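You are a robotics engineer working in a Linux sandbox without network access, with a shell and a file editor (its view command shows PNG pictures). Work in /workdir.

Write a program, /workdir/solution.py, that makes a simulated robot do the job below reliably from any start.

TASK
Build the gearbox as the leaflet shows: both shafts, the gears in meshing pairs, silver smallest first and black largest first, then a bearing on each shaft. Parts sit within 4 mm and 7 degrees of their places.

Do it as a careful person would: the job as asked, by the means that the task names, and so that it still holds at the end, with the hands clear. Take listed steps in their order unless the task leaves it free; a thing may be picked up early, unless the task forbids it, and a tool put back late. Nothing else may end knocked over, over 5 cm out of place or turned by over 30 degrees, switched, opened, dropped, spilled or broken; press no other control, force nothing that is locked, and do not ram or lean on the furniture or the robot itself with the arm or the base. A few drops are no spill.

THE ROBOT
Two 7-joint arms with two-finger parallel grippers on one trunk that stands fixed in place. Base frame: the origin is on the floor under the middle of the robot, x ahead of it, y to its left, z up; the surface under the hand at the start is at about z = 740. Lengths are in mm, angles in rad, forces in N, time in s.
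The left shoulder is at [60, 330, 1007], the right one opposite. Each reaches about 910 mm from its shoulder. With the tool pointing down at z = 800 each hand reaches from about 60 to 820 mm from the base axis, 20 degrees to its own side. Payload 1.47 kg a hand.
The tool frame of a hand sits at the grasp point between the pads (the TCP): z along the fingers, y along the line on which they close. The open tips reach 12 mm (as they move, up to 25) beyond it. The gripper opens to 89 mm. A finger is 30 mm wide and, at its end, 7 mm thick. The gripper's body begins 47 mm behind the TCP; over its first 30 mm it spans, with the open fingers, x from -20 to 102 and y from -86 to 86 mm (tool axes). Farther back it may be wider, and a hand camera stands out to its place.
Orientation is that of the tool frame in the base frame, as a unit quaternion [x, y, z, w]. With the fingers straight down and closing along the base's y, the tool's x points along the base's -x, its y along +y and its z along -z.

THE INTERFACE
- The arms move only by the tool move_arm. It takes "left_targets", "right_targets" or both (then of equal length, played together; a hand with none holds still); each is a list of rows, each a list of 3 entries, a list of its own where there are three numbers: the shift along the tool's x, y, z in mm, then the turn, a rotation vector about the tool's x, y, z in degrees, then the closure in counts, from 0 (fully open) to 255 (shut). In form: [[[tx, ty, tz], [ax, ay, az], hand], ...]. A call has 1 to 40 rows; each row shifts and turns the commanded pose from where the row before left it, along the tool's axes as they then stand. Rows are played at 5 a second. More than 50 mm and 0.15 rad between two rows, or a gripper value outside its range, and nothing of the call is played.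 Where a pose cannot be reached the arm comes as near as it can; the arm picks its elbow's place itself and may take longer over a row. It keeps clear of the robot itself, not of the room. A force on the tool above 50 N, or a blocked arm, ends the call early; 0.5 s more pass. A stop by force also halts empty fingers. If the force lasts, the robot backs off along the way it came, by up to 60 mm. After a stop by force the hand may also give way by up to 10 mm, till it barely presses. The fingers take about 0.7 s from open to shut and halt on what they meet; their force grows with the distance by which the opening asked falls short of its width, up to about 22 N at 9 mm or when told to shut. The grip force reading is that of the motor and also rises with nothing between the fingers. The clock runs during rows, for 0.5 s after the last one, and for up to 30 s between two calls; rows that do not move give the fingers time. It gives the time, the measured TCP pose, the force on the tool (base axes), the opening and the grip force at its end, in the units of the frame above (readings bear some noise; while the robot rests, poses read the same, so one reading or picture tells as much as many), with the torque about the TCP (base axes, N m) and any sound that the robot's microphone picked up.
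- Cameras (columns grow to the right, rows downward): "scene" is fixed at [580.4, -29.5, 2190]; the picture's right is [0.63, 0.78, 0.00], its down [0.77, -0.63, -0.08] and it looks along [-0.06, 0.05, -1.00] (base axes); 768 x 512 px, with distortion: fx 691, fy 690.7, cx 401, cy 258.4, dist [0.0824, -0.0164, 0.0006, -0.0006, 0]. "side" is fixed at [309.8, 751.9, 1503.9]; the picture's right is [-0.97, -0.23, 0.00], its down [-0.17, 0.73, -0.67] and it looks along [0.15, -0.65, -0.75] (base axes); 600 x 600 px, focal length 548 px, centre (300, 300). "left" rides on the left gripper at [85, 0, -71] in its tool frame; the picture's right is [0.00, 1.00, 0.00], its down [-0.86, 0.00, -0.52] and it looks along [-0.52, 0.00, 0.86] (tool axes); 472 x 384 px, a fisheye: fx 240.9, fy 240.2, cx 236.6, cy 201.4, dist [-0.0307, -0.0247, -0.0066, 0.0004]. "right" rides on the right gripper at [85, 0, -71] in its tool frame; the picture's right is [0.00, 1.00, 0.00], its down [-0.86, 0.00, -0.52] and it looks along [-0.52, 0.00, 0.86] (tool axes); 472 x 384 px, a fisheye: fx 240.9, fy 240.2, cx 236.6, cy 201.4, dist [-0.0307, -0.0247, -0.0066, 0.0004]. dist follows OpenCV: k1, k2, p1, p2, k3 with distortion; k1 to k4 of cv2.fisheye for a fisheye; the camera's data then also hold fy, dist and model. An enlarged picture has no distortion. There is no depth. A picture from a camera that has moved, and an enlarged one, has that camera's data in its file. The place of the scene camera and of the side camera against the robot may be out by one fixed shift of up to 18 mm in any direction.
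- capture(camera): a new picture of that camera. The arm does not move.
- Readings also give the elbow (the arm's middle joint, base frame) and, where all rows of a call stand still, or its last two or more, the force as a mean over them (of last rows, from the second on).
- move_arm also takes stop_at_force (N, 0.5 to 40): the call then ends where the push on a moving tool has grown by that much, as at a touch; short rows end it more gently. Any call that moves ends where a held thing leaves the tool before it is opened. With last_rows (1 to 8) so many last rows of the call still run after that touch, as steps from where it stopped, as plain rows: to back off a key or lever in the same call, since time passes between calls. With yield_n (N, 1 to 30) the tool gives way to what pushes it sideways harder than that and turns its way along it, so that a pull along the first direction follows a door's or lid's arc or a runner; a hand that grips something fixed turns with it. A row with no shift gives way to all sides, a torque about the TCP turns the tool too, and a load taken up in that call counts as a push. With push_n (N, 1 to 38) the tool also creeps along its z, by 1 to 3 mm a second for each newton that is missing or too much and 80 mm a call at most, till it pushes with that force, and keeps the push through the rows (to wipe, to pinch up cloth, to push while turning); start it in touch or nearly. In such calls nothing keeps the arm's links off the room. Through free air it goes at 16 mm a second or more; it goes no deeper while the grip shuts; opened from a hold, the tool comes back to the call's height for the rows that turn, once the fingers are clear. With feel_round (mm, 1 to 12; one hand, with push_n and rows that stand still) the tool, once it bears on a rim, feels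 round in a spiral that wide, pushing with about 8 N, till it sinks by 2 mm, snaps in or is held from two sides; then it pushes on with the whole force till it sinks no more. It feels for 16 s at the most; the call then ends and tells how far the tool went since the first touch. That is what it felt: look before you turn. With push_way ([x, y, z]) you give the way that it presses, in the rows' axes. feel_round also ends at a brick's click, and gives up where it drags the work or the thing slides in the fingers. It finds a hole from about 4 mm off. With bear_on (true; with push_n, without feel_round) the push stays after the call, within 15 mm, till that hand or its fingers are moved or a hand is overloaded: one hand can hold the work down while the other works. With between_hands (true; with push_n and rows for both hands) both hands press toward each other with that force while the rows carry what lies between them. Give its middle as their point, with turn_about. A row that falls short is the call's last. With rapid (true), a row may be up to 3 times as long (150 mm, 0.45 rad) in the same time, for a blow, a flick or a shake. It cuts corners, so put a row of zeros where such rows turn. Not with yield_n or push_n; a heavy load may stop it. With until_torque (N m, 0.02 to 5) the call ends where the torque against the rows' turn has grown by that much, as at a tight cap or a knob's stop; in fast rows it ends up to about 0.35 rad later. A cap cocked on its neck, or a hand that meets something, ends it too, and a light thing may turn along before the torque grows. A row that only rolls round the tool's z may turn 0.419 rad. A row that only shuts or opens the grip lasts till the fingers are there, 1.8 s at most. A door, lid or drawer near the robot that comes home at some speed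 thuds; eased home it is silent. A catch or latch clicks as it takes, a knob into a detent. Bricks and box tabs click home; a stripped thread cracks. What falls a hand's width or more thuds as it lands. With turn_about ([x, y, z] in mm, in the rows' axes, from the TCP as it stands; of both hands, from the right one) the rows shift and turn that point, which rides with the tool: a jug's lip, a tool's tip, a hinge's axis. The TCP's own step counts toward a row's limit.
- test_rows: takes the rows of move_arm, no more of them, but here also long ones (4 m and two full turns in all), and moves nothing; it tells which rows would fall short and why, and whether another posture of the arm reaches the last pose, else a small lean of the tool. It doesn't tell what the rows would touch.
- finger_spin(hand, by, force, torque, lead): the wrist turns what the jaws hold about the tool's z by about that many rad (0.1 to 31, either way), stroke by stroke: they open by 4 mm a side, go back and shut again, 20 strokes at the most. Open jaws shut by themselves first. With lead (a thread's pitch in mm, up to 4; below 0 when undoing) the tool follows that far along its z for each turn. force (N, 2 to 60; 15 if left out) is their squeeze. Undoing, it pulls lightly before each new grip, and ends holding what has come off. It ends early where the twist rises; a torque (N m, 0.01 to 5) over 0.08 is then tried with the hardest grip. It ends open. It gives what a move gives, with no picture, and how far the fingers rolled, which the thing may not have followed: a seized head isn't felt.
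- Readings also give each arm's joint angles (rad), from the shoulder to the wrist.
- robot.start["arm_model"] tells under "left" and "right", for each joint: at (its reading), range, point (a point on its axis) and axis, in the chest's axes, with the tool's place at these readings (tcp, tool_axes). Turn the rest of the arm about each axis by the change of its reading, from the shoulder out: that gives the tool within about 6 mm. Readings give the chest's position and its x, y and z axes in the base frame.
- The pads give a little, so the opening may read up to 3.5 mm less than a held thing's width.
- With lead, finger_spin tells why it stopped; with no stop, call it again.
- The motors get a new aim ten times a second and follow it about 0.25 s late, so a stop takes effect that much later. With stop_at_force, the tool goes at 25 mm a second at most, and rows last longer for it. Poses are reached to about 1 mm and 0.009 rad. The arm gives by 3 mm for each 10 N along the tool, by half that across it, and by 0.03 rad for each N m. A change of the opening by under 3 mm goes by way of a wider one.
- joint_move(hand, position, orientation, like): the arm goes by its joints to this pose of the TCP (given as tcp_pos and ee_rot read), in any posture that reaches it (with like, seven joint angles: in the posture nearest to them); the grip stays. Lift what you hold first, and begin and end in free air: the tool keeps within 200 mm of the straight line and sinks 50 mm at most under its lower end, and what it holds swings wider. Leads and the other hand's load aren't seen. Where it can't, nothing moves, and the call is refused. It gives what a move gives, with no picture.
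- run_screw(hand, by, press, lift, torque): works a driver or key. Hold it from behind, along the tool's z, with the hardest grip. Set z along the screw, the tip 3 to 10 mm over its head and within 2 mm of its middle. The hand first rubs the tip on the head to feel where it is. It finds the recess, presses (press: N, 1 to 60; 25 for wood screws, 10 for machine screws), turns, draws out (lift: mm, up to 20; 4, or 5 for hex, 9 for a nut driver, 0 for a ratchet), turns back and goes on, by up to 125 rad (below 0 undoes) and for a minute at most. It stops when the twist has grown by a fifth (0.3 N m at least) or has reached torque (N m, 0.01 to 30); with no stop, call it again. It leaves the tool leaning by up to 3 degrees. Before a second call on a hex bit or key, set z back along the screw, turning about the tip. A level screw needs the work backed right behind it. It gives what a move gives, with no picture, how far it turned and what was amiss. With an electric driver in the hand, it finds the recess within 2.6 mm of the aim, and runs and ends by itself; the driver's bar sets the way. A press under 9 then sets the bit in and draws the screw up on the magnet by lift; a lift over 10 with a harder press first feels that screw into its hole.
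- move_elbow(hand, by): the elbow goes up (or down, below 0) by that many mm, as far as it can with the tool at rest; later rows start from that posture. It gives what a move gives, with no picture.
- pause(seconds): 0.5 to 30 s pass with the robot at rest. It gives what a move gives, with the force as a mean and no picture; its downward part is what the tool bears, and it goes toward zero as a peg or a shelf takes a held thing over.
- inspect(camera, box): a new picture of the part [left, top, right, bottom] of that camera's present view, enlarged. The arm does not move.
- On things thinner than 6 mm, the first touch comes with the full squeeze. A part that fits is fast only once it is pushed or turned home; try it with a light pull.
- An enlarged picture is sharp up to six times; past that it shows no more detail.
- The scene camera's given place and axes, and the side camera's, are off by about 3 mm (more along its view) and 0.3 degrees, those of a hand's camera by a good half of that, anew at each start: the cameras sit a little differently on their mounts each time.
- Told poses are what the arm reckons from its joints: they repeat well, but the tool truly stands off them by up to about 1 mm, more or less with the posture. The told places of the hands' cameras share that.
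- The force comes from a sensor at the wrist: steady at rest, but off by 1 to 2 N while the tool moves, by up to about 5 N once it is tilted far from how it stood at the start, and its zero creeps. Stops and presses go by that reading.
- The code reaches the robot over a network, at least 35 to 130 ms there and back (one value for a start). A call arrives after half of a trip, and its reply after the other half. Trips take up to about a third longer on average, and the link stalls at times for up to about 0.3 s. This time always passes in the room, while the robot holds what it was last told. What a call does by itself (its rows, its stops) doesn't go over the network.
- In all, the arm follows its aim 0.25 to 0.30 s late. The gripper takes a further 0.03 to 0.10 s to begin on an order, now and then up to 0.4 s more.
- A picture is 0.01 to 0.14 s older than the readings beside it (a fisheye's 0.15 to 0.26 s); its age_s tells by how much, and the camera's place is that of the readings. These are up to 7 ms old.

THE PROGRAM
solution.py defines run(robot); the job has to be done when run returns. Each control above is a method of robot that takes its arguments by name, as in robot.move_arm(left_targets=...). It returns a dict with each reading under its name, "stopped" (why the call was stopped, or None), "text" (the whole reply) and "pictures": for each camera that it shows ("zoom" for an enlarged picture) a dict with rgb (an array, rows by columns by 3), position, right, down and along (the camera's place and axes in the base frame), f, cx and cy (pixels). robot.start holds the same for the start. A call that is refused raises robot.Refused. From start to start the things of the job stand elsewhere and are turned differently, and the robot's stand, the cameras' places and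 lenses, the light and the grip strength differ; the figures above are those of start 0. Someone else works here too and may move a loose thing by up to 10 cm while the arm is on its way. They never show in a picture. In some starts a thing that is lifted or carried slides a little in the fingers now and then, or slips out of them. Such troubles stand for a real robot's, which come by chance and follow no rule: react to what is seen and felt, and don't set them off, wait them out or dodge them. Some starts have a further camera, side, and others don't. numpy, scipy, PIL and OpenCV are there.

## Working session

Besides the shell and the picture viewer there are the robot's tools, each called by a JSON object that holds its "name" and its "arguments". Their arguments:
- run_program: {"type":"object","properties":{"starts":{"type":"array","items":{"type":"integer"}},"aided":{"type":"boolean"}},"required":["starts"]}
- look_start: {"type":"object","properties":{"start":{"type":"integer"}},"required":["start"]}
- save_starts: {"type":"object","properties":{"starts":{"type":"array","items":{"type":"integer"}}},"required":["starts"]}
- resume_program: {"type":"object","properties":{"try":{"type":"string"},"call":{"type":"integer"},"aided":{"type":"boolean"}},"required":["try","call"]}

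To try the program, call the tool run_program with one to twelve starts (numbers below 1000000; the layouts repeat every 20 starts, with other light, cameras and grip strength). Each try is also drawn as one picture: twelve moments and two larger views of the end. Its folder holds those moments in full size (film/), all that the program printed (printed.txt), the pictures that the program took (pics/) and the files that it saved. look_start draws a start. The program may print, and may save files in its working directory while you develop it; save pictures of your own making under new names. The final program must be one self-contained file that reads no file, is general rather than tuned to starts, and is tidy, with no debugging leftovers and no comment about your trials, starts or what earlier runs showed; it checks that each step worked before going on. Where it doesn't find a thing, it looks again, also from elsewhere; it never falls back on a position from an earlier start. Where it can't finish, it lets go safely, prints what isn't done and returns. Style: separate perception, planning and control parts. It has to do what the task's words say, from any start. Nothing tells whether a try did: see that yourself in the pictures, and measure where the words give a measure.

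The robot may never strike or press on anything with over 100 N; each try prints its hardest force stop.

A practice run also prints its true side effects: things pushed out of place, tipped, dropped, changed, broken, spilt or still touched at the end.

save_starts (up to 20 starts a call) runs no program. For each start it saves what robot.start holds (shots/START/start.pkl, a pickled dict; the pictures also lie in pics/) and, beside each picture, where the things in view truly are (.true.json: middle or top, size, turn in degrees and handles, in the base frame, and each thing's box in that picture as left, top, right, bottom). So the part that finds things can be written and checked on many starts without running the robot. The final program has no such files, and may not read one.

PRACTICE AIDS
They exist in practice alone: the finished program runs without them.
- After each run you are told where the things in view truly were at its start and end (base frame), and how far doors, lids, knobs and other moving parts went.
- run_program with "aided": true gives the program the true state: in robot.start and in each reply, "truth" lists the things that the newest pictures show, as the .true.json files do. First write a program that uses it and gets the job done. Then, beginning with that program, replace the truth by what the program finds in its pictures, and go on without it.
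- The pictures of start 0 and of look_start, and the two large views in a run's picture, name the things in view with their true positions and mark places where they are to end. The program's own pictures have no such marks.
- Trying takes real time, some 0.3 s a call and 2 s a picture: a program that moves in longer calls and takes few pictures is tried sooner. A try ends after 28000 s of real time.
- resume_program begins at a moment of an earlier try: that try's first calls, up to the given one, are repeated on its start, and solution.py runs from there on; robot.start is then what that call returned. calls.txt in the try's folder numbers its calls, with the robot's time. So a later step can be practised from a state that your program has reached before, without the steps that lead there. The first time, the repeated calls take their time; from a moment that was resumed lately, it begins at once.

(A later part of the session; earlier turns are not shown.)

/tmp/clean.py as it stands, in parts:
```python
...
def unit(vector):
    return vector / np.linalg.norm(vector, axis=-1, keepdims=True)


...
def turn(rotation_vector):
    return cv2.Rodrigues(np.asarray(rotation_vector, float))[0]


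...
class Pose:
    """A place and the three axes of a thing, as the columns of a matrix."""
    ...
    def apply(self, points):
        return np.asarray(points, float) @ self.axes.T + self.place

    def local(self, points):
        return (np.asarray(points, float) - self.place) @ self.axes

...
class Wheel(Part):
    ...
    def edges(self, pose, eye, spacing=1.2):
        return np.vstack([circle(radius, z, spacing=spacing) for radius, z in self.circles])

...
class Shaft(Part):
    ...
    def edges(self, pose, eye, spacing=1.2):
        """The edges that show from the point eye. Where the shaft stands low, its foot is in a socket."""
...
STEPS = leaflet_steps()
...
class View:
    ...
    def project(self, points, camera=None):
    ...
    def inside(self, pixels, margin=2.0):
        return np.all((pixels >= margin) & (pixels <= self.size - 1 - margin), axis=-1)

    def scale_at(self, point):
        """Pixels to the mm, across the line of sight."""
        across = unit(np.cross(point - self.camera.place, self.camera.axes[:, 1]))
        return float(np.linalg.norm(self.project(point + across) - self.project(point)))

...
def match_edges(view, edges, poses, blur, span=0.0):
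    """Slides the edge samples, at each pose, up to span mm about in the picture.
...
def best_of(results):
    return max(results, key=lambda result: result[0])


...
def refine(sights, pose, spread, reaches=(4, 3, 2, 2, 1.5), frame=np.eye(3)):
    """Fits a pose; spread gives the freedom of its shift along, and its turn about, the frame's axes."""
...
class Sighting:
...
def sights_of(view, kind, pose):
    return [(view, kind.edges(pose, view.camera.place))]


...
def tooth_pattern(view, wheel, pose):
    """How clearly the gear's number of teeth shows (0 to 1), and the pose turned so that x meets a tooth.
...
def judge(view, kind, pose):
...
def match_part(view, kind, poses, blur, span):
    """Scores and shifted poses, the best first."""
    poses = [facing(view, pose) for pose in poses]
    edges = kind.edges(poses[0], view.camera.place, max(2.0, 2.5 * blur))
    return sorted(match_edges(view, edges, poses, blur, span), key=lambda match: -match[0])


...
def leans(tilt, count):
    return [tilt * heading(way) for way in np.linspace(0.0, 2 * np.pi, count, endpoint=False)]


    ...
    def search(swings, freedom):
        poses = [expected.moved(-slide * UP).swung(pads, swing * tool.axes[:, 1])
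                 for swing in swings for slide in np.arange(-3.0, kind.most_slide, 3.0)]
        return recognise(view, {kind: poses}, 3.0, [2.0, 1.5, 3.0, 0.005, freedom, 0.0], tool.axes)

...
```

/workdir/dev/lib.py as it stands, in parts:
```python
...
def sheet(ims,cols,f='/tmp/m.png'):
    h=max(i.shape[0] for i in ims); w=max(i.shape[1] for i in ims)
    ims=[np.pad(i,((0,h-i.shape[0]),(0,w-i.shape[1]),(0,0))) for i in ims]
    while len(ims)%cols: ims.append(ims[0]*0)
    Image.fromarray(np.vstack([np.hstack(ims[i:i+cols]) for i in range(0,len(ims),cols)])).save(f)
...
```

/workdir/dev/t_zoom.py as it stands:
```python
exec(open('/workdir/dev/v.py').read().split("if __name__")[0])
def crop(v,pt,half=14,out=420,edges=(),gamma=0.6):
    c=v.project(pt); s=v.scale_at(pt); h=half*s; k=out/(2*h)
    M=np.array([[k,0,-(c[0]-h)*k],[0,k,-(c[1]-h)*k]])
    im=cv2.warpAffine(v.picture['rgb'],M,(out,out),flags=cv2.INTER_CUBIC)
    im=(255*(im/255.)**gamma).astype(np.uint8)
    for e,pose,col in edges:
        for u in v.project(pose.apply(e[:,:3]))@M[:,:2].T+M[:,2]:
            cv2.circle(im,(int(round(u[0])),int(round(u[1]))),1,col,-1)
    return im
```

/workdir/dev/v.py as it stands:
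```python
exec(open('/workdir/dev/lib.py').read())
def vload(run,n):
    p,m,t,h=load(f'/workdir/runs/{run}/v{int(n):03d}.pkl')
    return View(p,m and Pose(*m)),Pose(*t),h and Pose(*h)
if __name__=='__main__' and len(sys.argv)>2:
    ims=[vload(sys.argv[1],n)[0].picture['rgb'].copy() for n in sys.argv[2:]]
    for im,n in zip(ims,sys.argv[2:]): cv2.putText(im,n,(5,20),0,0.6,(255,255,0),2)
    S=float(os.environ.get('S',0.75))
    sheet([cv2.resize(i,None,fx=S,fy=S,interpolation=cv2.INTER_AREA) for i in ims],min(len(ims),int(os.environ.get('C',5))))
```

View /tmp/m.png

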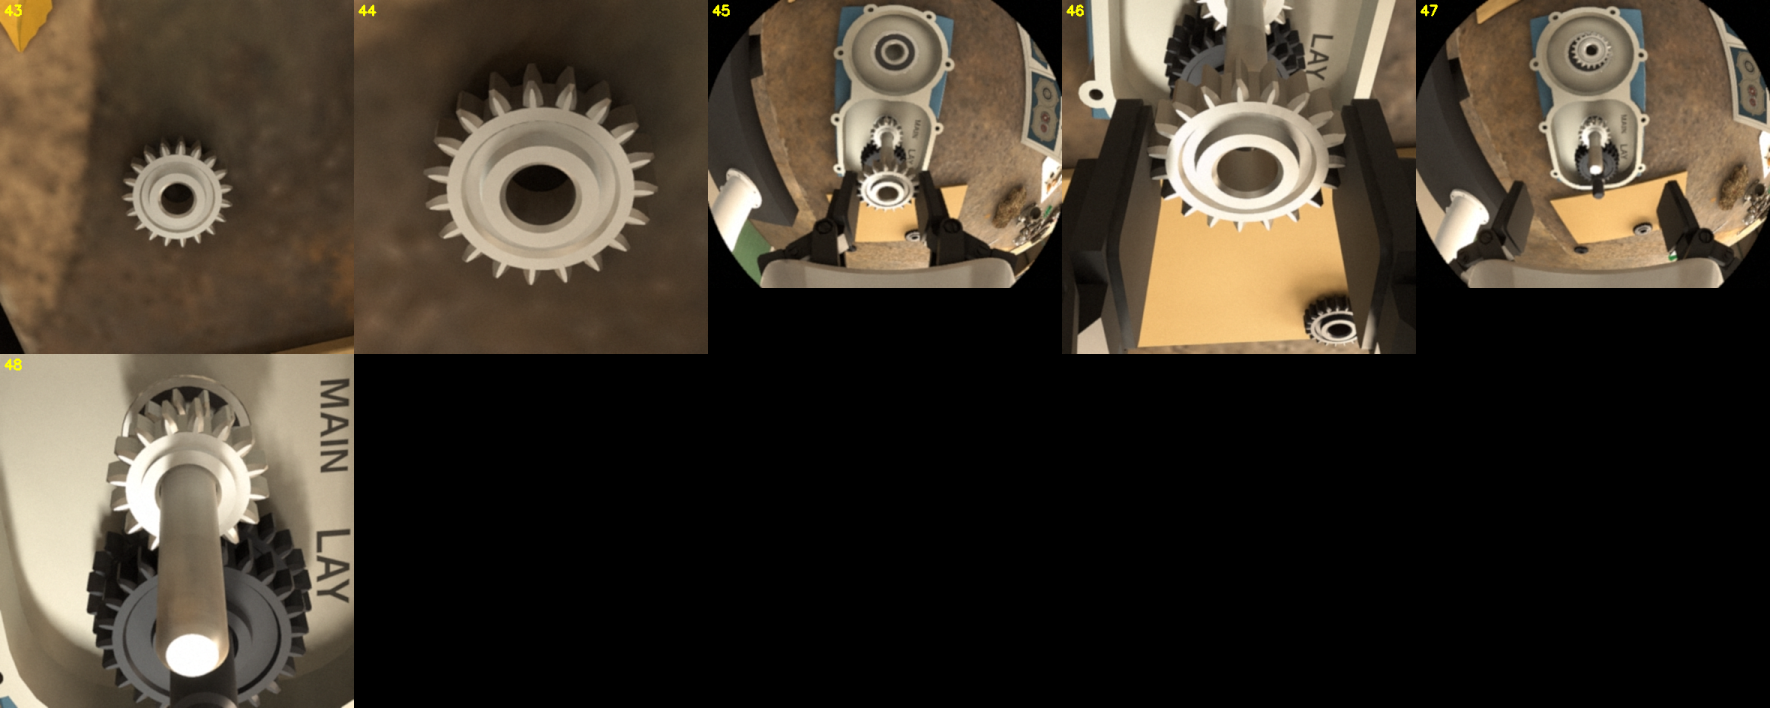

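```bash
cd /workdir; n=$(grep -n "slipped" runs/015_start47/log.txt | head -1 | cut -d: -f1); sed -n "$((n-12)),$((n+75))p" runs/015_start47/log.txt | grep -v can_follow | cut -c1-230
```

```text
  look_at v062
  parts_on [<largest silver gear [402.69 456.59 747.  ] tilt 0.0 yaw 21.5 sc 0.77>]
  find <largest silver gear [402.69 456.59 747.  ] tilt 0.0 yaw 21.5 sc 0.77>
  choose 286 options, best 1.1, took 1.1
  play l t398 n5 <[402.69 456.59 830.26] tilt 0.0 yaw 21.5> err [-0.59 -0.39  0.04]/0.4 j7 -0.02 el 1304 F [-0. -0. -0.] op 63.6 
  look_at v063
  choose 286 options, best -3.9, took -3.9
  approach [<[402.72 456.14 765.26] tilt 0.0 yaw 21.5>, <largest silver gear [402.72 456.14 747.  ] tilt 0.0 yaw 21.5 sc 0.73>]
  play l t403 n18 <[402.72 456.14 765.26] tilt 0.0 yaw 21.5> err [-0.42  0.16 -0.46]/0.4 j7 0.05 el 1294 F [ 0. -0.  1.] op 63.6 
  play l t405 n1 <[402.72 456.14 765.26] tilt 0.0 yaw 21.5> err [-0.22  0.76 -0.46]/0.2 j7 0.06 el 1293 F [-0. -1. -0.] op 47.3 
  play l t406 n4 <[402.72 456.14 795.26] tilt 0.0 yaw 21.5> err [ 0.08  0.56 -0.16]/0.2 j7 0.02 el 1299 F [-0.  0. -1.] op 47.3 
  pick <[-0.03  0.   17.8 ] tilt 0.1 yaw 0.1>
  !! play Lost('the largest silver gear slipped out of the fingers')
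  play l t414 n4 <[418.87 -46.43 923.  ] tilt 0.0 yaw -150.0> err [-0.47  0.03  0.3 ]/0.2 j7 -1.67 el 1280 F [0. 0. 0.] op 88.7 
  look_wide v064
  find_case_again <[417.39 -46.13 776.  ] tilt 0.0 yaw 20.2>
  look_at v065
  see_fitted <largest silver gear [417.36 -45.96 830.82] tilt 0.2 yaw -142.6 sc 0.12>
  check FAILED
  play l t418 n15 <[419.4 -44.1 905. ] tilt 0.0 yaw -60.0> err [-0.2  0.3  0.6]/0.1 j7 -0.14 el 1278 F [ 0. -0. -0.] op 88.7 
  look_at v066
  parts_on []
  fallen_parts largest silver gear at [419.4 -44.1 783. ] [<largest silver gear [453.21  11.39 794.19] tilt 54.3 yaw -93.1 sc 0.21>, <largest silver gear [456.78   1.8  804.58] tilt 52.8 yaw -79.9 sc 0.15>, <largest silver gear [3
  examine nothing at <largest silver gear [419.4 -44.1 783. ] tilt 0.0 yaw 0.0 sc 1.00>
  play l t433 n6 <[ 419.4  -44.1 1010. ] tilt 0.0 yaw -60.0> err [ 0.2  0.1 -0.3]/0.0 j7 -0.18 el 1288 F [ 0. -1. -0.] op 88.7 
  look_at v067
  look_at v068
  look_at v069
  look_at v070
  parts_on [<ball bearing [ 528.45 -201.43  745.  ] tilt 0.0 yaw 155.1 sc 0.99>]
  play l t443 n19 <[ 200.  630. 1030.] tilt 0.0 yaw -60.0> err [ 0.4  0.  -0.3]/0.0 j7 -1.66 el 1240 F [ 0. -0. -0.] op 88.7 
  parts_on [<ball bearing [ 528.25 -201.79  745.  ] tilt 0.0 yaw 165.7 sc 0.98>, <ball bearing [519.08 155.65 754.  ] tilt 0.0 yaw -158.9 sc 0.98>, <smallest black gear [ 321.72 -424.99  747.  ] tilt 0.0 yaw 134.3 sc 0.62>, <None 
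  find_changes [([435.0, -10.0], 0.81), ([253.0, -264.0], 0.42), ([479.0, -357.0], 0.36), ([487.0, 242.0], 0.33), ([160.0, 319.0], 0.31), ([160.0, 448.0], 0.25), ([386.0, 278.0], 0.23), ([160.0, -411.0], 0.22)]
  survey case <[417.39 -46.13 776.  ] tilt 0.0 yaw 20.2> leaflet <[576.14  47.33 740.  ] tilt 0.0 yaw -2.0> shift [-8.65 -1.81 -0.29]
  play r t460 n18 <[435. -10. 905.] tilt 0.0 yaw 60.0> err [ 2.1 -0.7  1. ]/0.4 j7 -0.57 el 1280 F [1. 0. 0.] op 88.7 
  look_at v071
  parts_on []
  fallen_parts largest silver gear at [435. -10. 759.] [<largest silver gear [479.11 -38.42 777.97] tilt 81.8 yaw 91.5 sc 0.21>, <largest silver gear [478.65 -37.18 781.42] tilt 82.0 yaw 92.5 sc 0.20>, <largest silver gear [405.23
  examine nothing at <None [435. -10. 759.] tilt 0.0 yaw 0.0 sc 1.81>
  play r t473 n10 <[ 253. -264.  905.] tilt 0.0 yaw 60.0> err [-0.6  0.5 -0.2]/0.3 j7 -0.10 el 1139 F [ 1.  1. -0.] op 88.7 
  look_at v072
  parts_on []
  fallen_parts largest silver gear at [ 253. -264.  759.] [<largest silver gear [ 282.28 -227.91  725.07] tilt 80.3 yaw 63.1 sc 0.38>, <largest silver gear [ 284.46 -226.61  732.67] tilt 80.3 yaw 69.7 sc 0.23>, <largest silver gea
  examine nothing at <None [ 253. -264.  759.] tilt 0.0 yaw 0.0 sc 1.42>
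  play r t483 n16 <[ 282.28 -227.91  905.  ] tilt 0.0 yaw 150.0> err [ 0.32 -0.49  0.3 ]/0.2 j7 -1.82 el 1230 F [1. 0. 0.] op 88.7 
  look_at v073
  parts_on []
  fallen_parts largest silver gear at [ 282.28 -227.91  725.07] [<largest silver gear [ 292.19 -223.98  745.62] tilt 79.5 yaw 156.6 sc 0.38>, <largest silver gear [ 254.18 -253.54  748.61] tilt 77.6 yaw 131.6 sc 0.37>, <largest si
  find <largest silver gear [ 292.19 -223.98  745.62] tilt 79.5 yaw 156.6 sc 0.38>
  !! choose OutOfReach("no fitting pose is in the right arm's reach")
  !! approach OutOfReach("no fitting pose is in the right arm's reach")
  !! pick OutOfReach("no fitting pose is in the right arm's reach")
  play r t490 n13 <[ 200. -630. 1030.] tilt 0.0 yaw 90.0> err [-2.   0.3 -0.6]/0.3 j7 -1.92 el 1167 F [ 1.  0. -0.] op 63.6 
  play l t496 n23 <[ 292.19 -223.98  905.  ] tilt 0.0 yaw -60.0> err [-0.19 -0.52  2.1 ]/0.0 j7 0.44 el 1216 F [-0. -0. -0.] op 88.7 
  look_at v074
  parts_on []
  fallen_parts largest silver gear at [ 292.19 -223.98  745.62] [<largest silver gear [ 343.33 -233.64  742.59] tilt 73.5 yaw -108.2 sc 0.18>, <largest silver gear [ 289.94 -234.8   746.71] tilt 73.5 yaw -46.2 sc 0.16>, <largest s
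  examine nothing at <largest silver gear [ 292.19 -223.98  745.62] tilt 79.5 yaw 156.6 sc 0.38>
  play l t507 n23 <[ 200.  630. 1030.] tilt 0.0 yaw -60.0> err [ 1.1  0.2 -2.9]/0.0 j7 -1.70 el 1247 F [-1. -1. -1.] op 88.7 
  play l t509 n4 <[ 200.  630. 1030.] tilt 0.0 yaw -60.0> err [-0.2 -0.2  0.2]/0.0 j7 -1.70 el 1246 F [-0. -0. -1.] op 88.7 
  play r t512 n12 <[ 254.18 -253.54  905.  ] tilt 0.0 yaw 150.0> err [1.82 0.14 0.9 ]/0.3 j7 -1.87 el 1193 F [ 0.  0. -0.] op 88.7 
  look_at v075
  parts_on []
  fallen_parts largest silver gear at [ 254.18 -253.54  748.61] [<largest silver gear [ 286.02 -224.78  739.82] tilt 85.6 yaw 171.5 sc 0.31>, <largest silver gear [ 300.33 -225.38  730.51] tilt 85.6 yaw 171.2 sc 0.29>, <largest si
  examine nothing at <largest silver gear [ 254.18 -253.54  748.61] tilt 77.6 yaw 131.6 sc 0.37>
  play r t520 n12 <[ 200. -630. 1030.] tilt 0.0 yaw 90.0> err [-1.4 -0.2 -0.3]/0.4 j7 -1.91 el 1166 F [1. 0. 0.] op 88.7 
  play l t526 n23 <[ 292.19 -223.98 1010.  ] tilt 0.0 yaw -60.0> err [ 0.91 -0.02  1.2 ]/0.0 j7 -0.19 el 1221 F [-0. -0. -0.] op 88.7 
  look_at v076
  look_at v077
  look_at v078
  look_at v079
  parts_on []
  play l t534 n23 <[ 200.  630. 1030.] tilt 0.0 yaw -60.0> err [-0.4  0.2 -2.1]/0.0 j7 -1.74 el 1254 F [-1. -1. -0.] op 88.7 
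  parts_on [<ball bearing [ 528.25 -201.79  745.  ] tilt 0.0 yaw 165.9 sc 0.98>, <ball bearing [519.08 155.66 754.  ] tilt 0.0 yaw -158.9 sc 0.98>, <smallest black gear [ 321.73 -424.99  747.  ] tilt 0.0 yaw 134.5 sc 0.62>, <None 
  find_changes [([435.0, -10.0], 0.8), ([253.0, -264.0], 0.42), ([479.0, -357.0], 0.36), ([481.0, 241.0], 0.33), ([160.0, -422.0], 0.23), ([387.0, 279.0], 0.23), ([255.0, 151.0], 0.21), ([481.0, 699.0], 0.17)]
  survey case <[417.39 -46.13 776.  ] tilt 0.0 yaw 20.2> leaflet <[576.14  47.33 740.  ] tilt 0.0 yaw -2.0> shift [-8.65 -1.81 -0.29]
  play r t551 n19 <[435. -10. 905.] tilt 0.0 yaw 135.0> err [ 1.9 -0.4  0.4]/0.5 j7 -1.70 el 1289 F [1. 0. 0.] op 88.7 
  look_at v080
  parts_on []
  fallen_parts largest silver gear at [435. -10. 759.] [<largest silver gear [432.85  37.27 733.06] tilt 81.7 yaw 152.1 sc 0.19>, <largest silver gear [457.59  -8.89 815.44] tilt 83.9 yaw 147.4 sc 0.17>, <largest silver gear [466.
  examine nothing at <None [435. -10. 759.] tilt 0.0 yaw 0.0 sc 1.80>
  play r t568 n35 <[ 253. -264.  905.] tilt 0.0 yaw -120.0> err [-0.9  0.5  0.2]/0.4 j7 2.44 el 1207 F [ 1.  0. -0.] op 88.7 
  look_at v081
  parts_on []
  fallen_parts largest silver gear at [ 253. -264.  759.] [<largest silver gear [ 195.81 -232.72  739.73] tilt 87.6 yaw -84.3 sc 0.34>, <largest silver gear [ 195.2  -227.39  725.57] tilt 87.6 yaw -84.0 sc 0.27>, <largest silver g
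  examine nothing at <None [ 253. -264.  759.] tilt 0.0 yaw 0.0 sc 1.42>
  play r t577 n15 <[ 195.81 -232.72  905.  ] tilt 0.0 yaw -30.0> err [ 0.09 -0.28 -0.3 ]/0.5 j7 1.35 el 1142 F [2. 0. 0.] op 88.7 
  look_at v082
```

```bash
cd /workdir; C=4 S=0.9 python3 dev/v.py 015_start47 64 65 66 71 80 72 73 81
```

```text
(no output)
```

View /tmp/m.png

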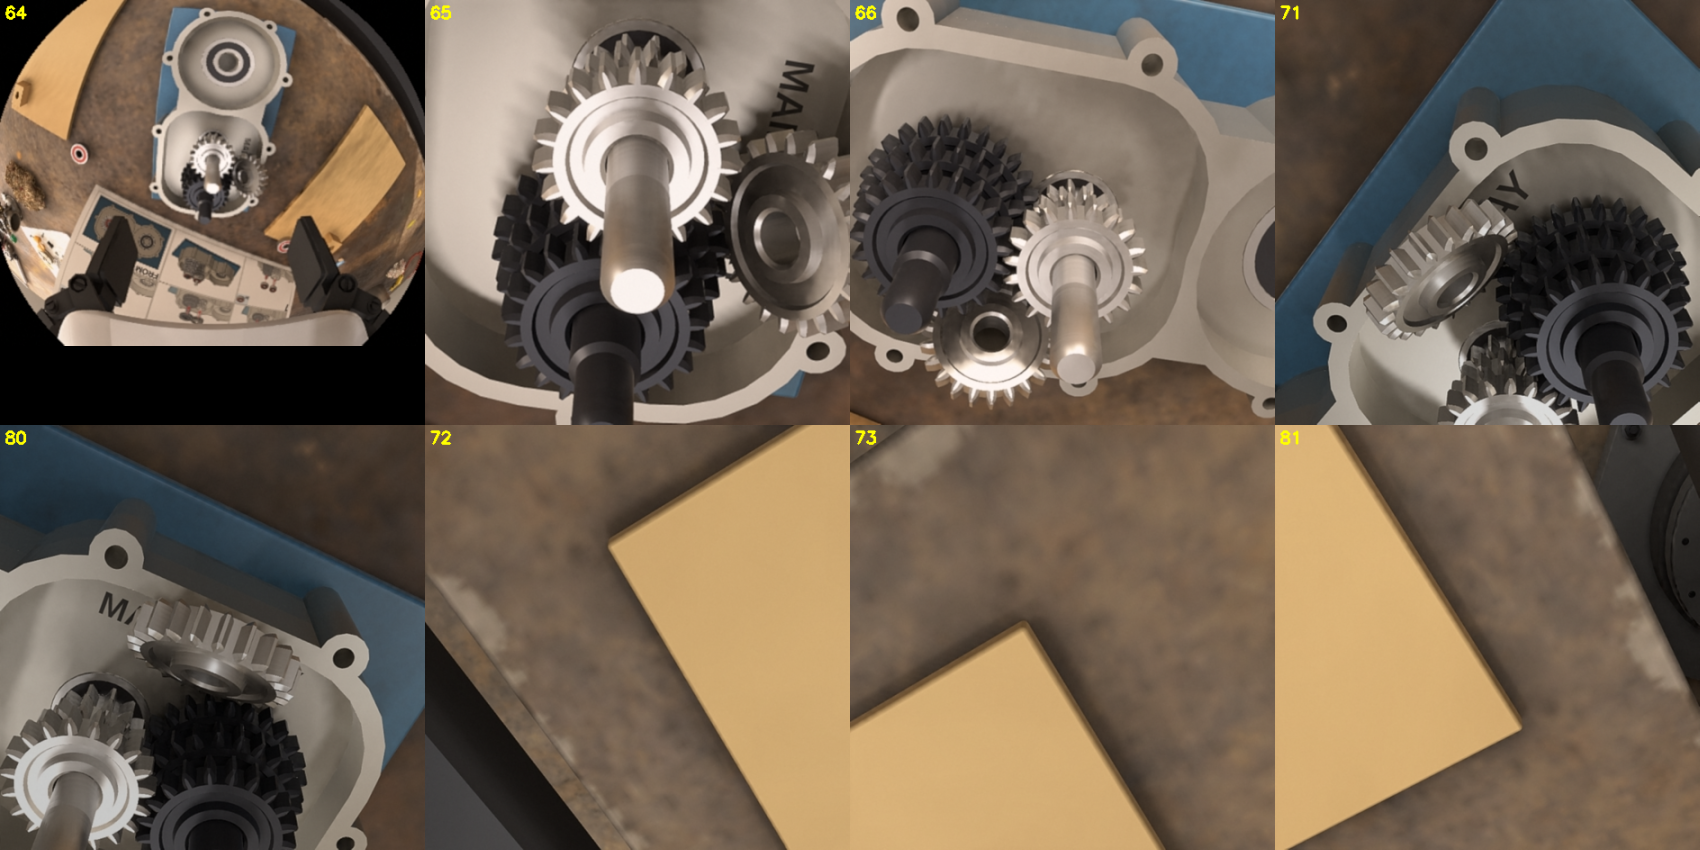

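```bash
cd /workdir; cat dev/collect.py | head -40; for r in runs/01[345]_start*; do echo "== $r"; grep -n "DROP\|slipped\|TRUTH \[(" $r/log.txt | grep -v "^.*!! \(pick\|bring\|push\)" | cut -c1-150 | uniq -f2 | head -30; done 2>/dev/null | head -230
```

```text
exec(open('/workdir/dev/t_zoom.py').read())
import re
KINDS={s.kind.name:s.kind for s in STEPS}
def parse(s):
    m=re.match(r'<(.*?) ?\[(.*?)\] tilt (\S+) yaw ([-\d.]+)',s); return m[1],np.array([float(x) for x in m[2].split()]),float(m[3]),float(m[4])
def records(runs):
    """(run, what, view number, kind, place, tilt)"""
    for d in runs:
        L=open(f'/workdir/runs/{d}/log.txt').read().split('\n'); last=None; found=None
        for i,l in enumerate(L):
            m=re.match(r'  look_at v(\d+)',l)
            if m: last=int(m[1])
            if l.startswith('  find <'): found=parse(l[7:]); yield d,'examine',last,KINDS[found[0]],found[1],found[2]
            if l.startswith('  pick <'): yield d,'approach',last,KINDS[found[0]],found[1],found[2]
            if l.startswith('  see_held <'): p=parse(l[11:]); yield d,'held',last,KINDS[p[0]],p[1],p[2]
            if l.startswith('  see_fitted <') and 'check OK' in L[i+1]: p=parse(l[13:]); yield d,'fitted',last,KINDS[p[0]],p[1],p[2]
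RUNS=[f'011_start{s}' for s in range(1,11)]
== runs/013_start22
== runs/013_start27
== runs/014_start32
16:  examine TRUTH [([578.0, 237.0, 805.0], 0, -90.0)]
55:  examine TRUTH [([578.0, -357.0, 800.0], 0, -90.0)]
87:  examine TRUTH [([371.0, 150.0, 756.0], 0, -115.0)]
98:  DROP smallest silver gear travel row 7 of 14 <[490.52 -49.28 905.9 ] tilt 0.0 yaw 93.8>
99:  !! play Lost('the smallest silver gear slipped out of the fingers')
112:  examine TRUTH [([498.0, 19.0, 783.0], 180, -3.0)]
165:  examine TRUTH [([511.0, -349.0, 756.0], 0, 61.0)]
176:  DROP largest black gear travel row 8 of 14 <[ 510.41 -150.64  905.  ] tilt 0.1 yaw -99.6>
177:  !! play Lost('the largest black gear slipped out of the fingers')
189:  examine TRUTH [([517.0, -302.0, 756.0], 180, -100.0)]
227:  DROP largest black gear descent row 0 of 5 <[ 510.26 -121.19  895.8 ] tilt 0.2 yaw -84.9>
228:  !! play Lost('the largest black gear slipped out of the fingers')
241:  examine TRUTH [([354.0, -42.0, 747.0], 0, 89.0)]
258:  examine TRUTH [([365.0, -97.0, 747.0], 0, 82.0)]
273:  DROP small silver gear travel row 5 of 11 <[510.11 -82.25 906.6 ] tilt 0.1 yaw 81.2>
274:  !! play Lost('the small silver gear slipped out of the fingers')
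286:  examine TRUTH [([439.0, -64.0, 18.0], 90, -72.0)]
== runs/014_start33
16:  examine TRUTH [([628.0, 287.0, 805.0], 0, -90.0)]
25:  DROP main shaft lift row 0 of 4 <[629.04 286.3  857.  ] tilt 0.0 yaw 15.3>
57:  examine TRUTH [([645.0, -319.0, 800.0], 0, -91.0)]
68:  DROP lay shaft travel row 2 of 34 <[ 645.3 -318.8  985.3] tilt 0.0 yaw -107.6>
69:  !! play Lost('the lay shaft slipped out of the fingers')
73:  examine TRUTH [([645.0, -319.0, 800.0], 0, -124.0)]
91:  DROP lay shaft descent row 2 of 12 <[555.7   43.81 885.71] tilt 0.1 yaw 93.9>
92:  !! play Lost('the lay shaft slipped out of the fingers')
107:  examine TRUTH [([525.0, 170.0, 756.0], 0, 18.0)]
140:  examine TRUTH [([433.0, -100.0, 747.0], 0, -103.0)]
172:  examine TRUTH [([383.0, 270.0, 747.0], 0, 32.0)]
183:  DROP small silver gear travel row 5 of 16 <[454.   163.17 905.  ] tilt 0.0 yaw -31.8>
184:  !! play Lost('the small silver gear slipped out of the fingers')
190:  examine TRUTH [([417.0, 177.0, 756.0], 0, 14.0)]
239:  examine TRUTH [([564.0, -229.0, 756.0], 0, -68.0)]
270:  examine TRUTH [([438.0, -25.0, 747.0], 0, -10.0)]
301:  examine TRUTH [([542.0, -436.0, 747.0], 0, -93.0)]
312:  DROP small black gear travel row 8 of 31 <[ 546.79 -296.11  905.  ] tilt 0.0 yaw -43.5>
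313:  !! play Lost('the small black gear slipped out of the fingers')
318:  examine TRUTH [([545.0, -326.0, 756.0], 0, -51.0)]
354:  examine TRUTH [([531.0, 287.0, 756.0], 0, -109.0)]
386:  examine TRUTH [([422.0, -378.0, 747.0], 0, 53.0)]
417:  examine TRUTH [([670.0, 164.0, 752.0], 32, 55.0), ([704.0, -144.0, 745.0], 0, 101.0)]
435:  DROP ball bearing descent row 0 of 2 <[558.55   3.08 896.5 ] tilt 0.0 yaw -76.4>
436:  !! play Lost('the ball bearing slipped out of the fingers')
450:  examine TRUTH [([670.0, 164.0, 752.0], 32, 55.0), ([558.0, 4.0, 840.0], 0, -90.0)]
== runs/014_start35
16:  examine TRUTH [([478.0, 237.0, 805.0], 0, -90.0)]
27:  DROP main shaft travel row 6 of 15 <[429.57  38.32 955.8 ] tilt 0.1 yaw -33.5>
28:  !! play Lost('the main shaft slipped out of the fingers')
40:  examine TRUTH [([537.0, 63.0, 749.0], 93, -147.0)]
== runs/014_start36
16:  examine TRUTH [([528.0, 387.0, 805.0], 0, -90.0)]
55:  examine TRUTH [([528.0, -207.0, 800.0], 0, -90.0)]
66:  DROP lay shaft travel row 13 of 18 <[471.05  39.17 905.  ] tilt 0.0 yaw -87.5>
67:  !! play Lost('the lay shaft slipped out of the fingers')
79:  examine TRUTH [([473.0, 30.0, 825.0], 0, -166.0)]
== runs/014_start37
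16:  examine TRUTH [([528.0, 337.0, 805.0], 0, -90.0)]
55:  examine TRUTH [([528.0, -257.0, 800.0], 0, -90.0)]
87:  examine TRUTH [([424.0, 433.0, 747.0], 0, 152.0)]
98:  DROP smallest silver gear travel row 0 of 17 <[424.8 432.  869.6] tilt 0.0 yaw 75.8>
99:  !! play Lost('the smallest silver gear slipped out of the fingers')
103:  examine TRUTH [([425.0, 432.0, 747.0], 0, 152.0)]
134:  examine TRUTH [([328.0, 99.0, 747.0], 0, -48.0)]
145:  DROP largest black gear travel row 3 of 17 <[352.98  75.68 905.  ] tilt 0.0 yaw -14.7>
146:  !! play Lost('the largest black gear slipped out of the fingers')
152:  examine TRUTH [([378.0, -69.0, 751.0], 167, 135.0)]
171:  DROP largest black gear lift row 0 of 4 <[369.97 -68.29 796.38] tilt 13.6 yaw 178.9>
172:  !! play Lost('the largest black gear slipped out of the fingers')
185:  examine TRUTH [([378.0, -68.0, 751.0], 167, 135.0)]
194:  !! play Lost('the largest black gear slipped out of the fingers')
207:  examine TRUTH [([379.0, -70.0, 752.0], 166, 135.0)]
218:  DROP largest black gear travel row 3 of 18 <[390.88 -63.   905.  ] tilt 11.8 yaw -154.9>
219:  !! play Lost('the largest black gear slipped out of the fingers')
230:  examine TRUTH [([348.0, -61.0, 747.0], 180, 150.0)]
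265:  examine TRUTH [([431.0, 304.0, 756.0], 0, -109.0)]
297:  examine TRUTH [([443.0, -234.0, 756.0], 0, -107.0)]
308:  DROP large black gear travel row 2 of 12 <[ 446.22 -199.87  905.  ] tilt 0.0 yaw -47.1>
309:  !! play Lost('the large black gear slipped out of the fingers')
314:  examine TRUTH [([444.0, -233.0, 756.0], 0, -108.0)]
350:  examine TRUTH [([475.0, 211.0, 756.0], 0, 94.0)]
382:  examine TRUTH [([400.0, -352.0, 747.0], 0, 149.0)]
414:  examine TRUTH [([316.0, 335.0, 756.0], 0, -105.0)]
423:  DROP largest silver gear lift row 0 of 4 <[316.16 334.63 804.26] tilt 0.0 yaw 74.9>
424:  !! play Lost('the largest silver gear slipped out of the fingers')
431:  examine TRUTH [([317.0, 335.0, 756.0], 0, -105.0)]
442:  !! play Lost('the largest silver gear slipped out of the fingers')
== runs/014_start38
16:  examine TRUTH [([528.0, 187.0, 805.0], 0, -90.0)]
27:  DROP main shaft travel row 10 of 15 <[ 451.81 -116.82  905.6 ] tilt 0.0 yaw 87.6>
28:  !! play Lost('the main shaft slipped out of the fingers')
48:  examine TRUTH [([423.0, -171.0, 797.0], 73, -168.0)]
== runs/015_start40
== runs/015_start41
== runs/015_start42
== runs/015_start43
== runs/015_start44
== runs/015_start45
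== runs/015_start46
352:  !! play Lost('the ball bearing slipped out of the fingers')
== runs/015_start47
306:  !! play Lost('the largest silver gear slipped out of the fingers')
== runs/015_start48
== runs/015_start49
```

```bash
cd /workdir; cat > dev/fallen.py <<'E'
exec(open('/workdir/dev/v.py').read())
import re
KINDS={s.kind.name:s.kind for s in STEPS}
CASES=[('015_start47','largest silver gear',(424,0,797),64),('014_start37','largest silver gear',(428,14,794),None),
('014_start35','main shaft',(537,63,749),None),('014_start36','lay shaft',(473,30,825),None),('014_start38','main shaft',(423,-171,797),None),
('015_start48','large silver gear',(453,-107,783),47)]
def first_view_after_last_slip(run):
    L=open(f'/workdir/runs/{run}/log.txt').read().split('\n')
    i=max(k for k,l in enumerate(L) if '!! play Lost' in l)
    for l in L[i:]:
        m=re.search(r' v(\d\d\d)',l)
        if m: return int(m[1])
def views_of(run,centre,first,margin=40):
    out=[]
    for f in sorted(glob.glob(f'/workdir/runs/{run}/v*.pkl')):
        n=int(f[-7:-4])
        if n<first: continue
        v=vload(run,n)[0]
        if v.picture.get('model')=='fisheye': continue
        if v.camera.local(centre)[2]>0 and v.inside(v.project(np.array(centre,float)),margin): out.append((n,v))
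    return out
if __name__=='__main__':
  ims=[]
  for run,name,c,first in CASES:
    first=first or first_view_after_last_slip(run)
    vs=views_of(run,c,first); print(run,[n for n,_ in vs])
    for n,v in vs[:8]:
        u=v.project(np.array(c,float)); h=int(60*v.scale_at(np.array(c,float)))
        im=cv2.getRectSubPix(v.picture['rgb'],(2*h,2*h),tuple(map(float,u))); im=cv2.resize(im,(220,220),interpolation=cv2.INTER_AREA)
        cv2.putText(im,f'{run[-2:]}:{n}',(3,15),0,0.5,(255,255,0),1); ims.append(im)
    while len(ims)%8: ims.append(ims[0]*0)
  sheet(ims,8)
E
python3 dev/fallen.py
```

```text
015_start47 [65, 66, 68, 70, 71, 80, 94, 99, 101, 103, 121, 126, 128, 130, 164]
014_start37 [85, 86, 88, 91, 92, 93, 94, 95, 96, 97, 100, 101, 102, 103, 104, 105]
014_start35 [8, 12, 13, 14, 15, 19, 21, 23, 26, 27, 44, 47, 51, 52, 54]
014_start36 [16, 17, 18, 20, 22, 23, 24, 25, 26, 27, 29]
014_start38 [7, 11, 13, 15, 17, 21, 24, 26, 28, 30, 31, 33, 34, 35, 37, 39, 40, 41]
015_start48 [56]
```

View /tmp/m.png

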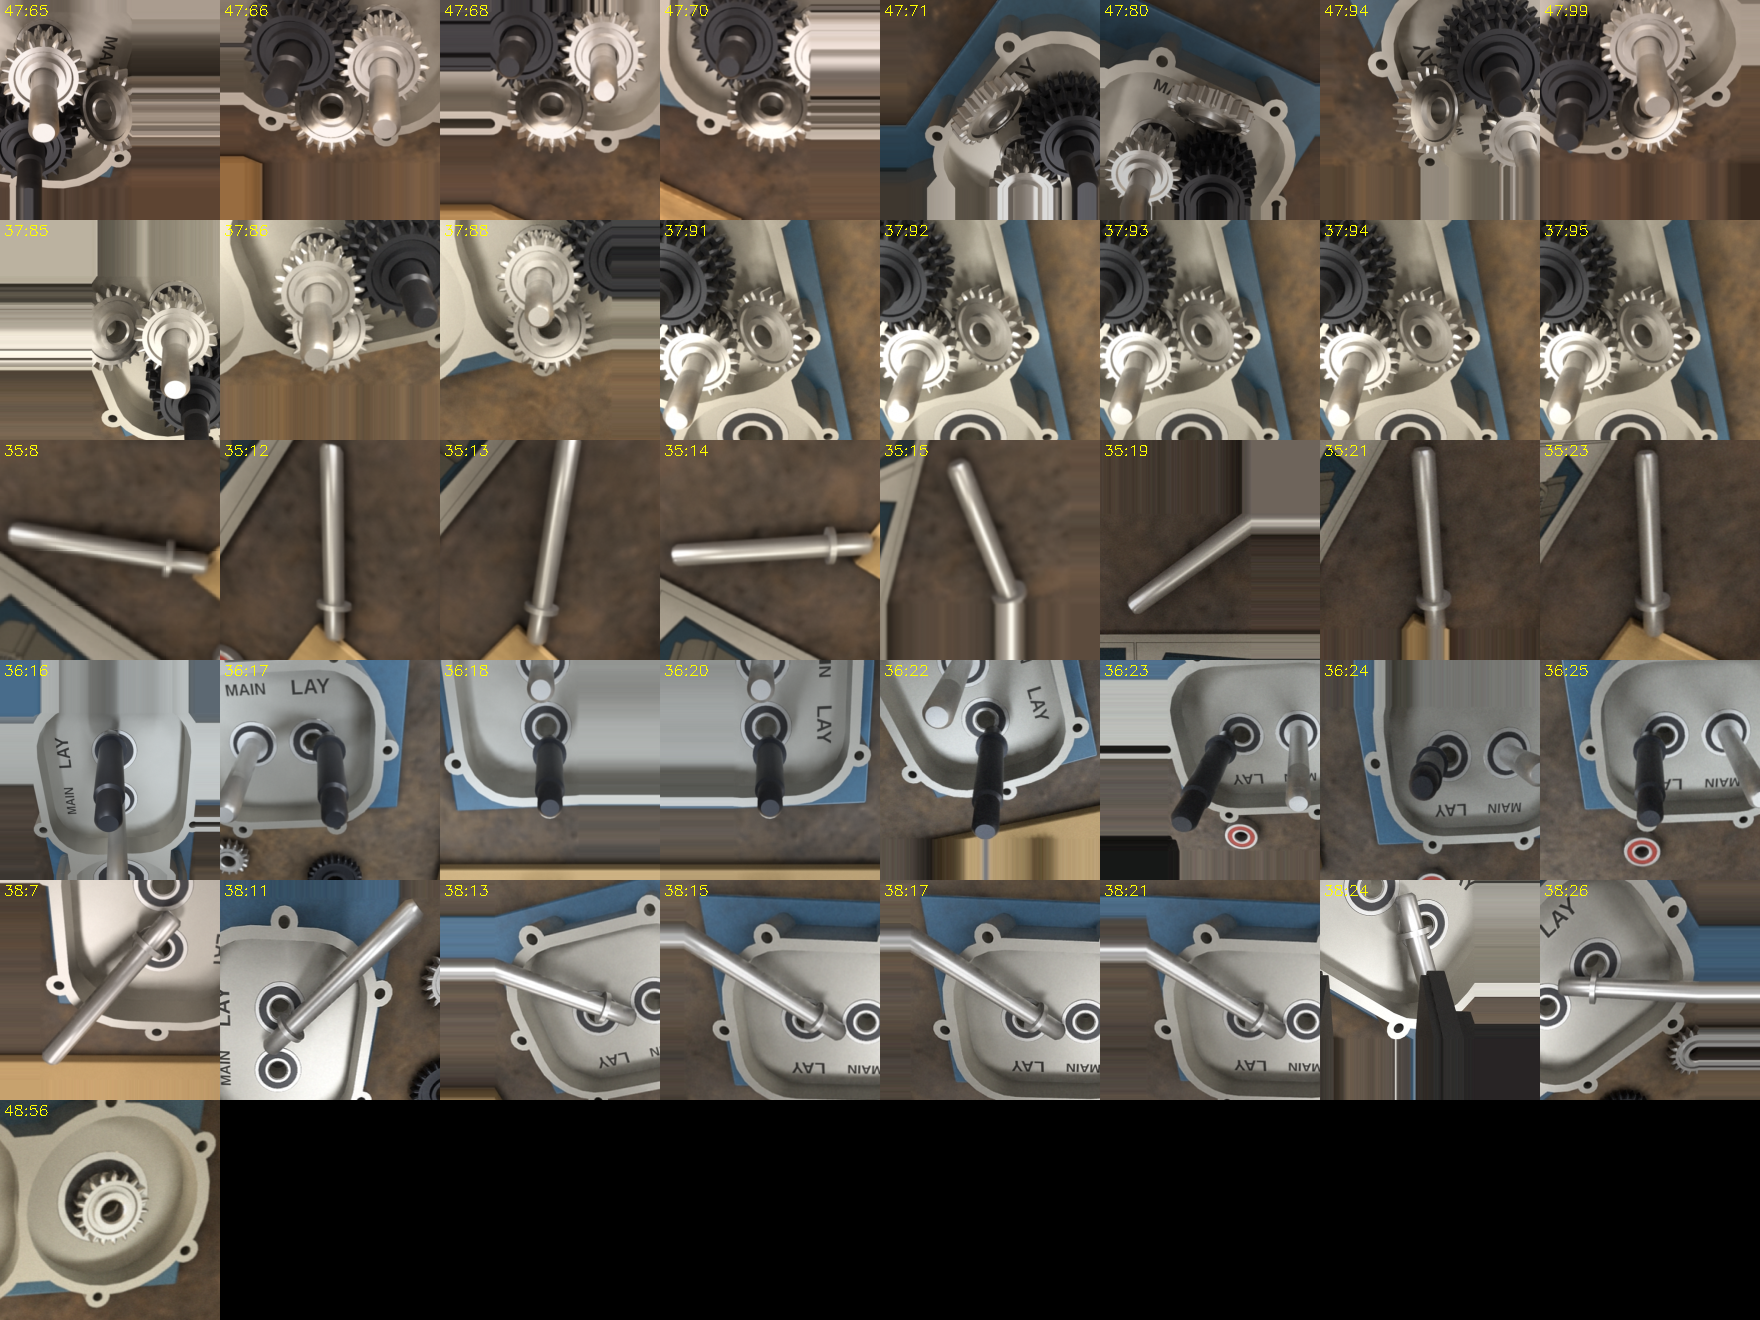

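```bash
cd /workdir; cat > dev/fallen_truth.py <<'E'
exec(open('/workdir/dev/fallen.py').read().split("if __name__=='__main__':\n  ims")[0].replace("__name__=='__main__' and","False and"))
out=[]
for run,name,c,first in CASES:
    kind=KINDS[name]; c=np.array(c,float)
    first=first or first_view_after_last_slip(run)
    vs=views_of(run,c,first)
    if run=='014_start37': vs=[x for x in vs if x[0] in (85,86,88,91,100,101,102,103,104,105)]
    use=[v for n,v in vs][:8]
    mid=34.0 if name=='main shaft' else 29.0 if name=='lay shaft' else 0.0
    best=[]
    tilts={'014_start35':[1.62],'014_start36':[0.0],'014_start38':[1.27],'015_start48':[0.0]}.get(run,np.arange(0.4,1.2,0.08))
    for tilt in tilts:
        for lean in leans(tilt,1 if tilt==0 else 120 if mid else 40):
            ax=turn(lean); p=Pose(c-ax[:,2]*mid,ax)
            best.append((np.mean([match_part(v,kind,[p],0.6,2.0)[0][0] for v in use[:5]]),p))
    s,p=best_of(best)
    for _ in range(2): p,share=refine([(v,kind.edges(p,v.camera.place)) for v in use],p,[2,2,2,.05,.05,.05])
    print(run,name,'%.2f'%s,p.apply([0,0,mid]),p.axis,'tilt %.0f'%np.degrees(p.tilt),share)
    for n,v in vs:
        q=refine(sights_of(v,kind,p),p,[1,1,1,.03,.03,.03],(3,2,1.5))[0]
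        e=match_edges(*sights_of(v,kind,q)[0],[q],0.2)[0][0]
        ob=np.degrees(np.arccos(abs(unit(v.camera.place-p.apply(kind.middle))@p.axis)))
        print('   v%d oblique %.0f judge %.2f edge %.2f coarse %.2f'%(n,ob,judge(v,kind,q).score,e,match_part(v,kind,[q],1.1,0)[0][0]), 'teeth %.2f'%tooth_pattern(v,kind,q)[0] if not mid else '')
    out.append((run,name,p.place,p.axes,[n for n,_ in vs]))
pickle.dump(out,open('/workdir/dev/fallen.pkl','wb'))
E
time python3 dev/fallen_truth.py
```

```text
015_start47 largest silver gear 0.45 [423.22  -0.01 796.92] [ 0.27 -0.75  0.61] tilt 53 0.5302599668502808
   v65 oblique 44 judge 0.22 edge 0.63 coarse 0.25 teeth 0.26
   v66 oblique 18 judge 0.28 edge 0.60 coarse 0.34 teeth 0.22
   v68 oblique 29 judge 0.21 edge 0.55 coarse 0.40 teeth 0.27
   v70 oblique 29 judge 0.22 edge 0.52 coarse 0.42 teeth 0.28
   v71 oblique 67 judge 0.09 edge 0.30 coarse 0.26 teeth 0.08
   v80 oblique 72 judge 0.03 edge 0.26 coarse 0.30 teeth 0.01
   v94 oblique 46 judge 0.27 edge 0.62 coarse 0.29 teeth 0.33
   v99 oblique 24 judge 0.27 edge 0.36 coarse 0.17 teeth 0.21
   v101 oblique 65 judge 0.21 edge 0.63 coarse 0.36 teeth 0.23
   v103 oblique 37 judge 0.23 edge 0.60 coarse 0.26 teeth 0.30
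   v121 oblique 54 judge 0.06 edge 0.20 coarse 0.25 teeth 0.07
   v126 oblique 18 judge 0.18 edge 0.51 coarse 0.25 teeth 0.17
   v128 oblique 66 judge 0.24 edge 0.68 coarse 0.38 teeth 0.29
   v130 oblique 54 judge 0.27 edge 0.62 coarse 0.28 teeth 0.38
   v164 oblique 47 judge 0.23 edge 0.66 coarse 0.46 teeth 0.27
014_start37 largest silver gear 0.34 [427.74  14.17 793.58] [ 0.65 -0.06  0.76] tilt 40 0.3118446469306946
   v85 oblique 34 judge 0.28 edge 0.38 coarse 0.20 teeth 0.25
   v86 oblique 8 judge 0.26 edge 0.27 coarse 0.15 teeth 0.25
   v88 oblique 18 judge 0.38 edge 0.42 coarse 0.22 teeth 0.34
   v91 oblique 50 judge 0.35 edge 0.47 coarse 0.33 teeth 0.26
   v100 oblique 57 judge 0.14 edge 0.52 coarse 0.39 teeth 0.04
   v101 oblique 57 judge 0.12 edge 0.49 coarse 0.40 teeth 0.04
   v102 oblique 44 judge 0.39 edge 0.47 coarse 0.27 teeth 0.32
   v103 oblique 44 judge 0.37 edge 0.49 coarse 0.30 teeth 0.28
   v104 oblique 44 judge 0.37 edge 0.47 coarse 0.28 teeth 0.30
   v105 oblique 44 judge 0.40 edge 0.47 coarse 0.27 teeth 0.34
014_start35 main shaft 0.50 [536.81  62.73 748.24] [ 0.57 -0.82 -0.05] tilt 87 0.41543909907341003
   v8 oblique 88 judge 0.23 edge 0.48 coarse 0.39 
   v12 oblique 82 judge 0.33 edge 0.57 coarse 0.43 
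   v13 oblique 82 judge 0.34 edge 0.59 coarse 0.38 
   v14 oblique 85 judge 0.34 edge 0.58 coarse 0.44 
   v15 oblique 58 judge 0.21 edge 0.46 coarse 0.37 
   v19 oblique 83 judge 0.06 edge 0.25 coarse 0.24 
   v21 oblique 64 judge 0.25 edge 0.50 coarse 0.36 
   v23 oblique 66 judge 0.29 edge 0.54 coarse 0.38 
   v26 oblique 72 judge 0.10 edge 0.32 coarse 0.27 
   v27 oblique 77 judge 0.33 edge 0.58 coarse 0.37 
   v44 oblique 79 judge 0.24 edge 0.49 coarse 0.40 
   v47 oblique 86 judge 0.12 edge 0.35 coarse 0.24 
   v51 oblique 90 judge 0.24 edge 0.49 coarse 0.43 
   v52 oblique 86 judge 0.05 edge 0.29 coarse 0.18 
   v54 oblique 85 judge 0.05 edge 0.29 coarse 0.22 
014_start36 lay shaft 0.63 [472.9   29.81 825.39] [-0. -0.  1.] tilt 0 0.6220923662185669
   v16 oblique 27 judge 0.58 edge 0.76 coarse 0.57 
   v17 oblique 25 judge 0.45 edge 0.67 coarse 0.54 
   v18 oblique 20 judge 0.48 edge 0.69 coarse 0.59 
   v20 oblique 20 judge 0.49 edge 0.70 coarse 0.58 
   v22 oblique 32 judge 0.40 edge 0.63 coarse 0.51 
   v23 oblique 32 judge 0.35 edge 0.59 coarse 0.53 
   v24 oblique 8 judge 0.55 edge 0.74 coarse 0.66 
   v25 oblique 25 judge 0.32 edge 0.56 coarse 0.41 
   v26 oblique 32 judge 0.46 edge 0.68 coarse 0.58 
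   v27 oblique 38 judge 0.24 edge 0.49 coarse 0.41 
   v29 oblique 12 judge 0.53 edge 0.73 coarse 0.52 
014_start38 main shaft 0.44 [ 422.68 -170.9   796.52] [-0.65 -0.7   0.29] tilt 73 0.5951644778251648
   v7 oblique 74 judge 0.29 edge 0.53 coarse 0.13 
   v11 oblique 73 judge 0.45 edge 0.67 coarse 0.47 
   v13 oblique 83 judge 0.25 edge 0.50 coarse 0.24 
   v15 oblique 74 judge 0.28 edge 0.53 coarse 0.35 
   v17 oblique 74 judge 0.32 edge 0.56 coarse 0.33 
   v21 oblique 76 judge 0.29 edge 0.53 coarse 0.33 
   v24 oblique 77 judge 0.08 edge 0.37 coarse 0.06 
   v26 oblique 87 judge 0.23 edge 0.48 coarse 0.17 
   v28 oblique 69 judge 0.21 edge 0.46 coarse 0.22 
   v30 oblique 62 judge 0.21 edge 0.46 coarse 0.27 
   v31 oblique 73 judge 0.15 edge 0.38 coarse 0.24 
   v33 oblique 77 judge 0.14 edge 0.38 coarse 0.05 
   v34 oblique 57 judge 0.11 edge 0.44 coarse 0.18 
   v35 oblique 76 judge 0.13 edge 0.36 coarse 0.11 
   v37 oblique 76 judge 0.10 edge 0.31 coarse 0.13 
   v39 oblique 76 judge 0.15 edge 0.38 coarse 0.04 
   v40 oblique 53 judge 0.26 edge 0.51 coarse 0.26 
   v41 oblique 61 judge 0.28 edge 0.53 coarse 0.37 
015_start48 large silver gear 0.69 [ 451.73 -107.17  783.93] [-0.01 -0.    1.  ] tilt 0 0.7473967671394348
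   v56 oblique 22 judge 0.65 edge 0.66 coarse 0.65 teeth 0.63
real	0m9.436s
user	0m14.616s
sys	0m0.463s
```

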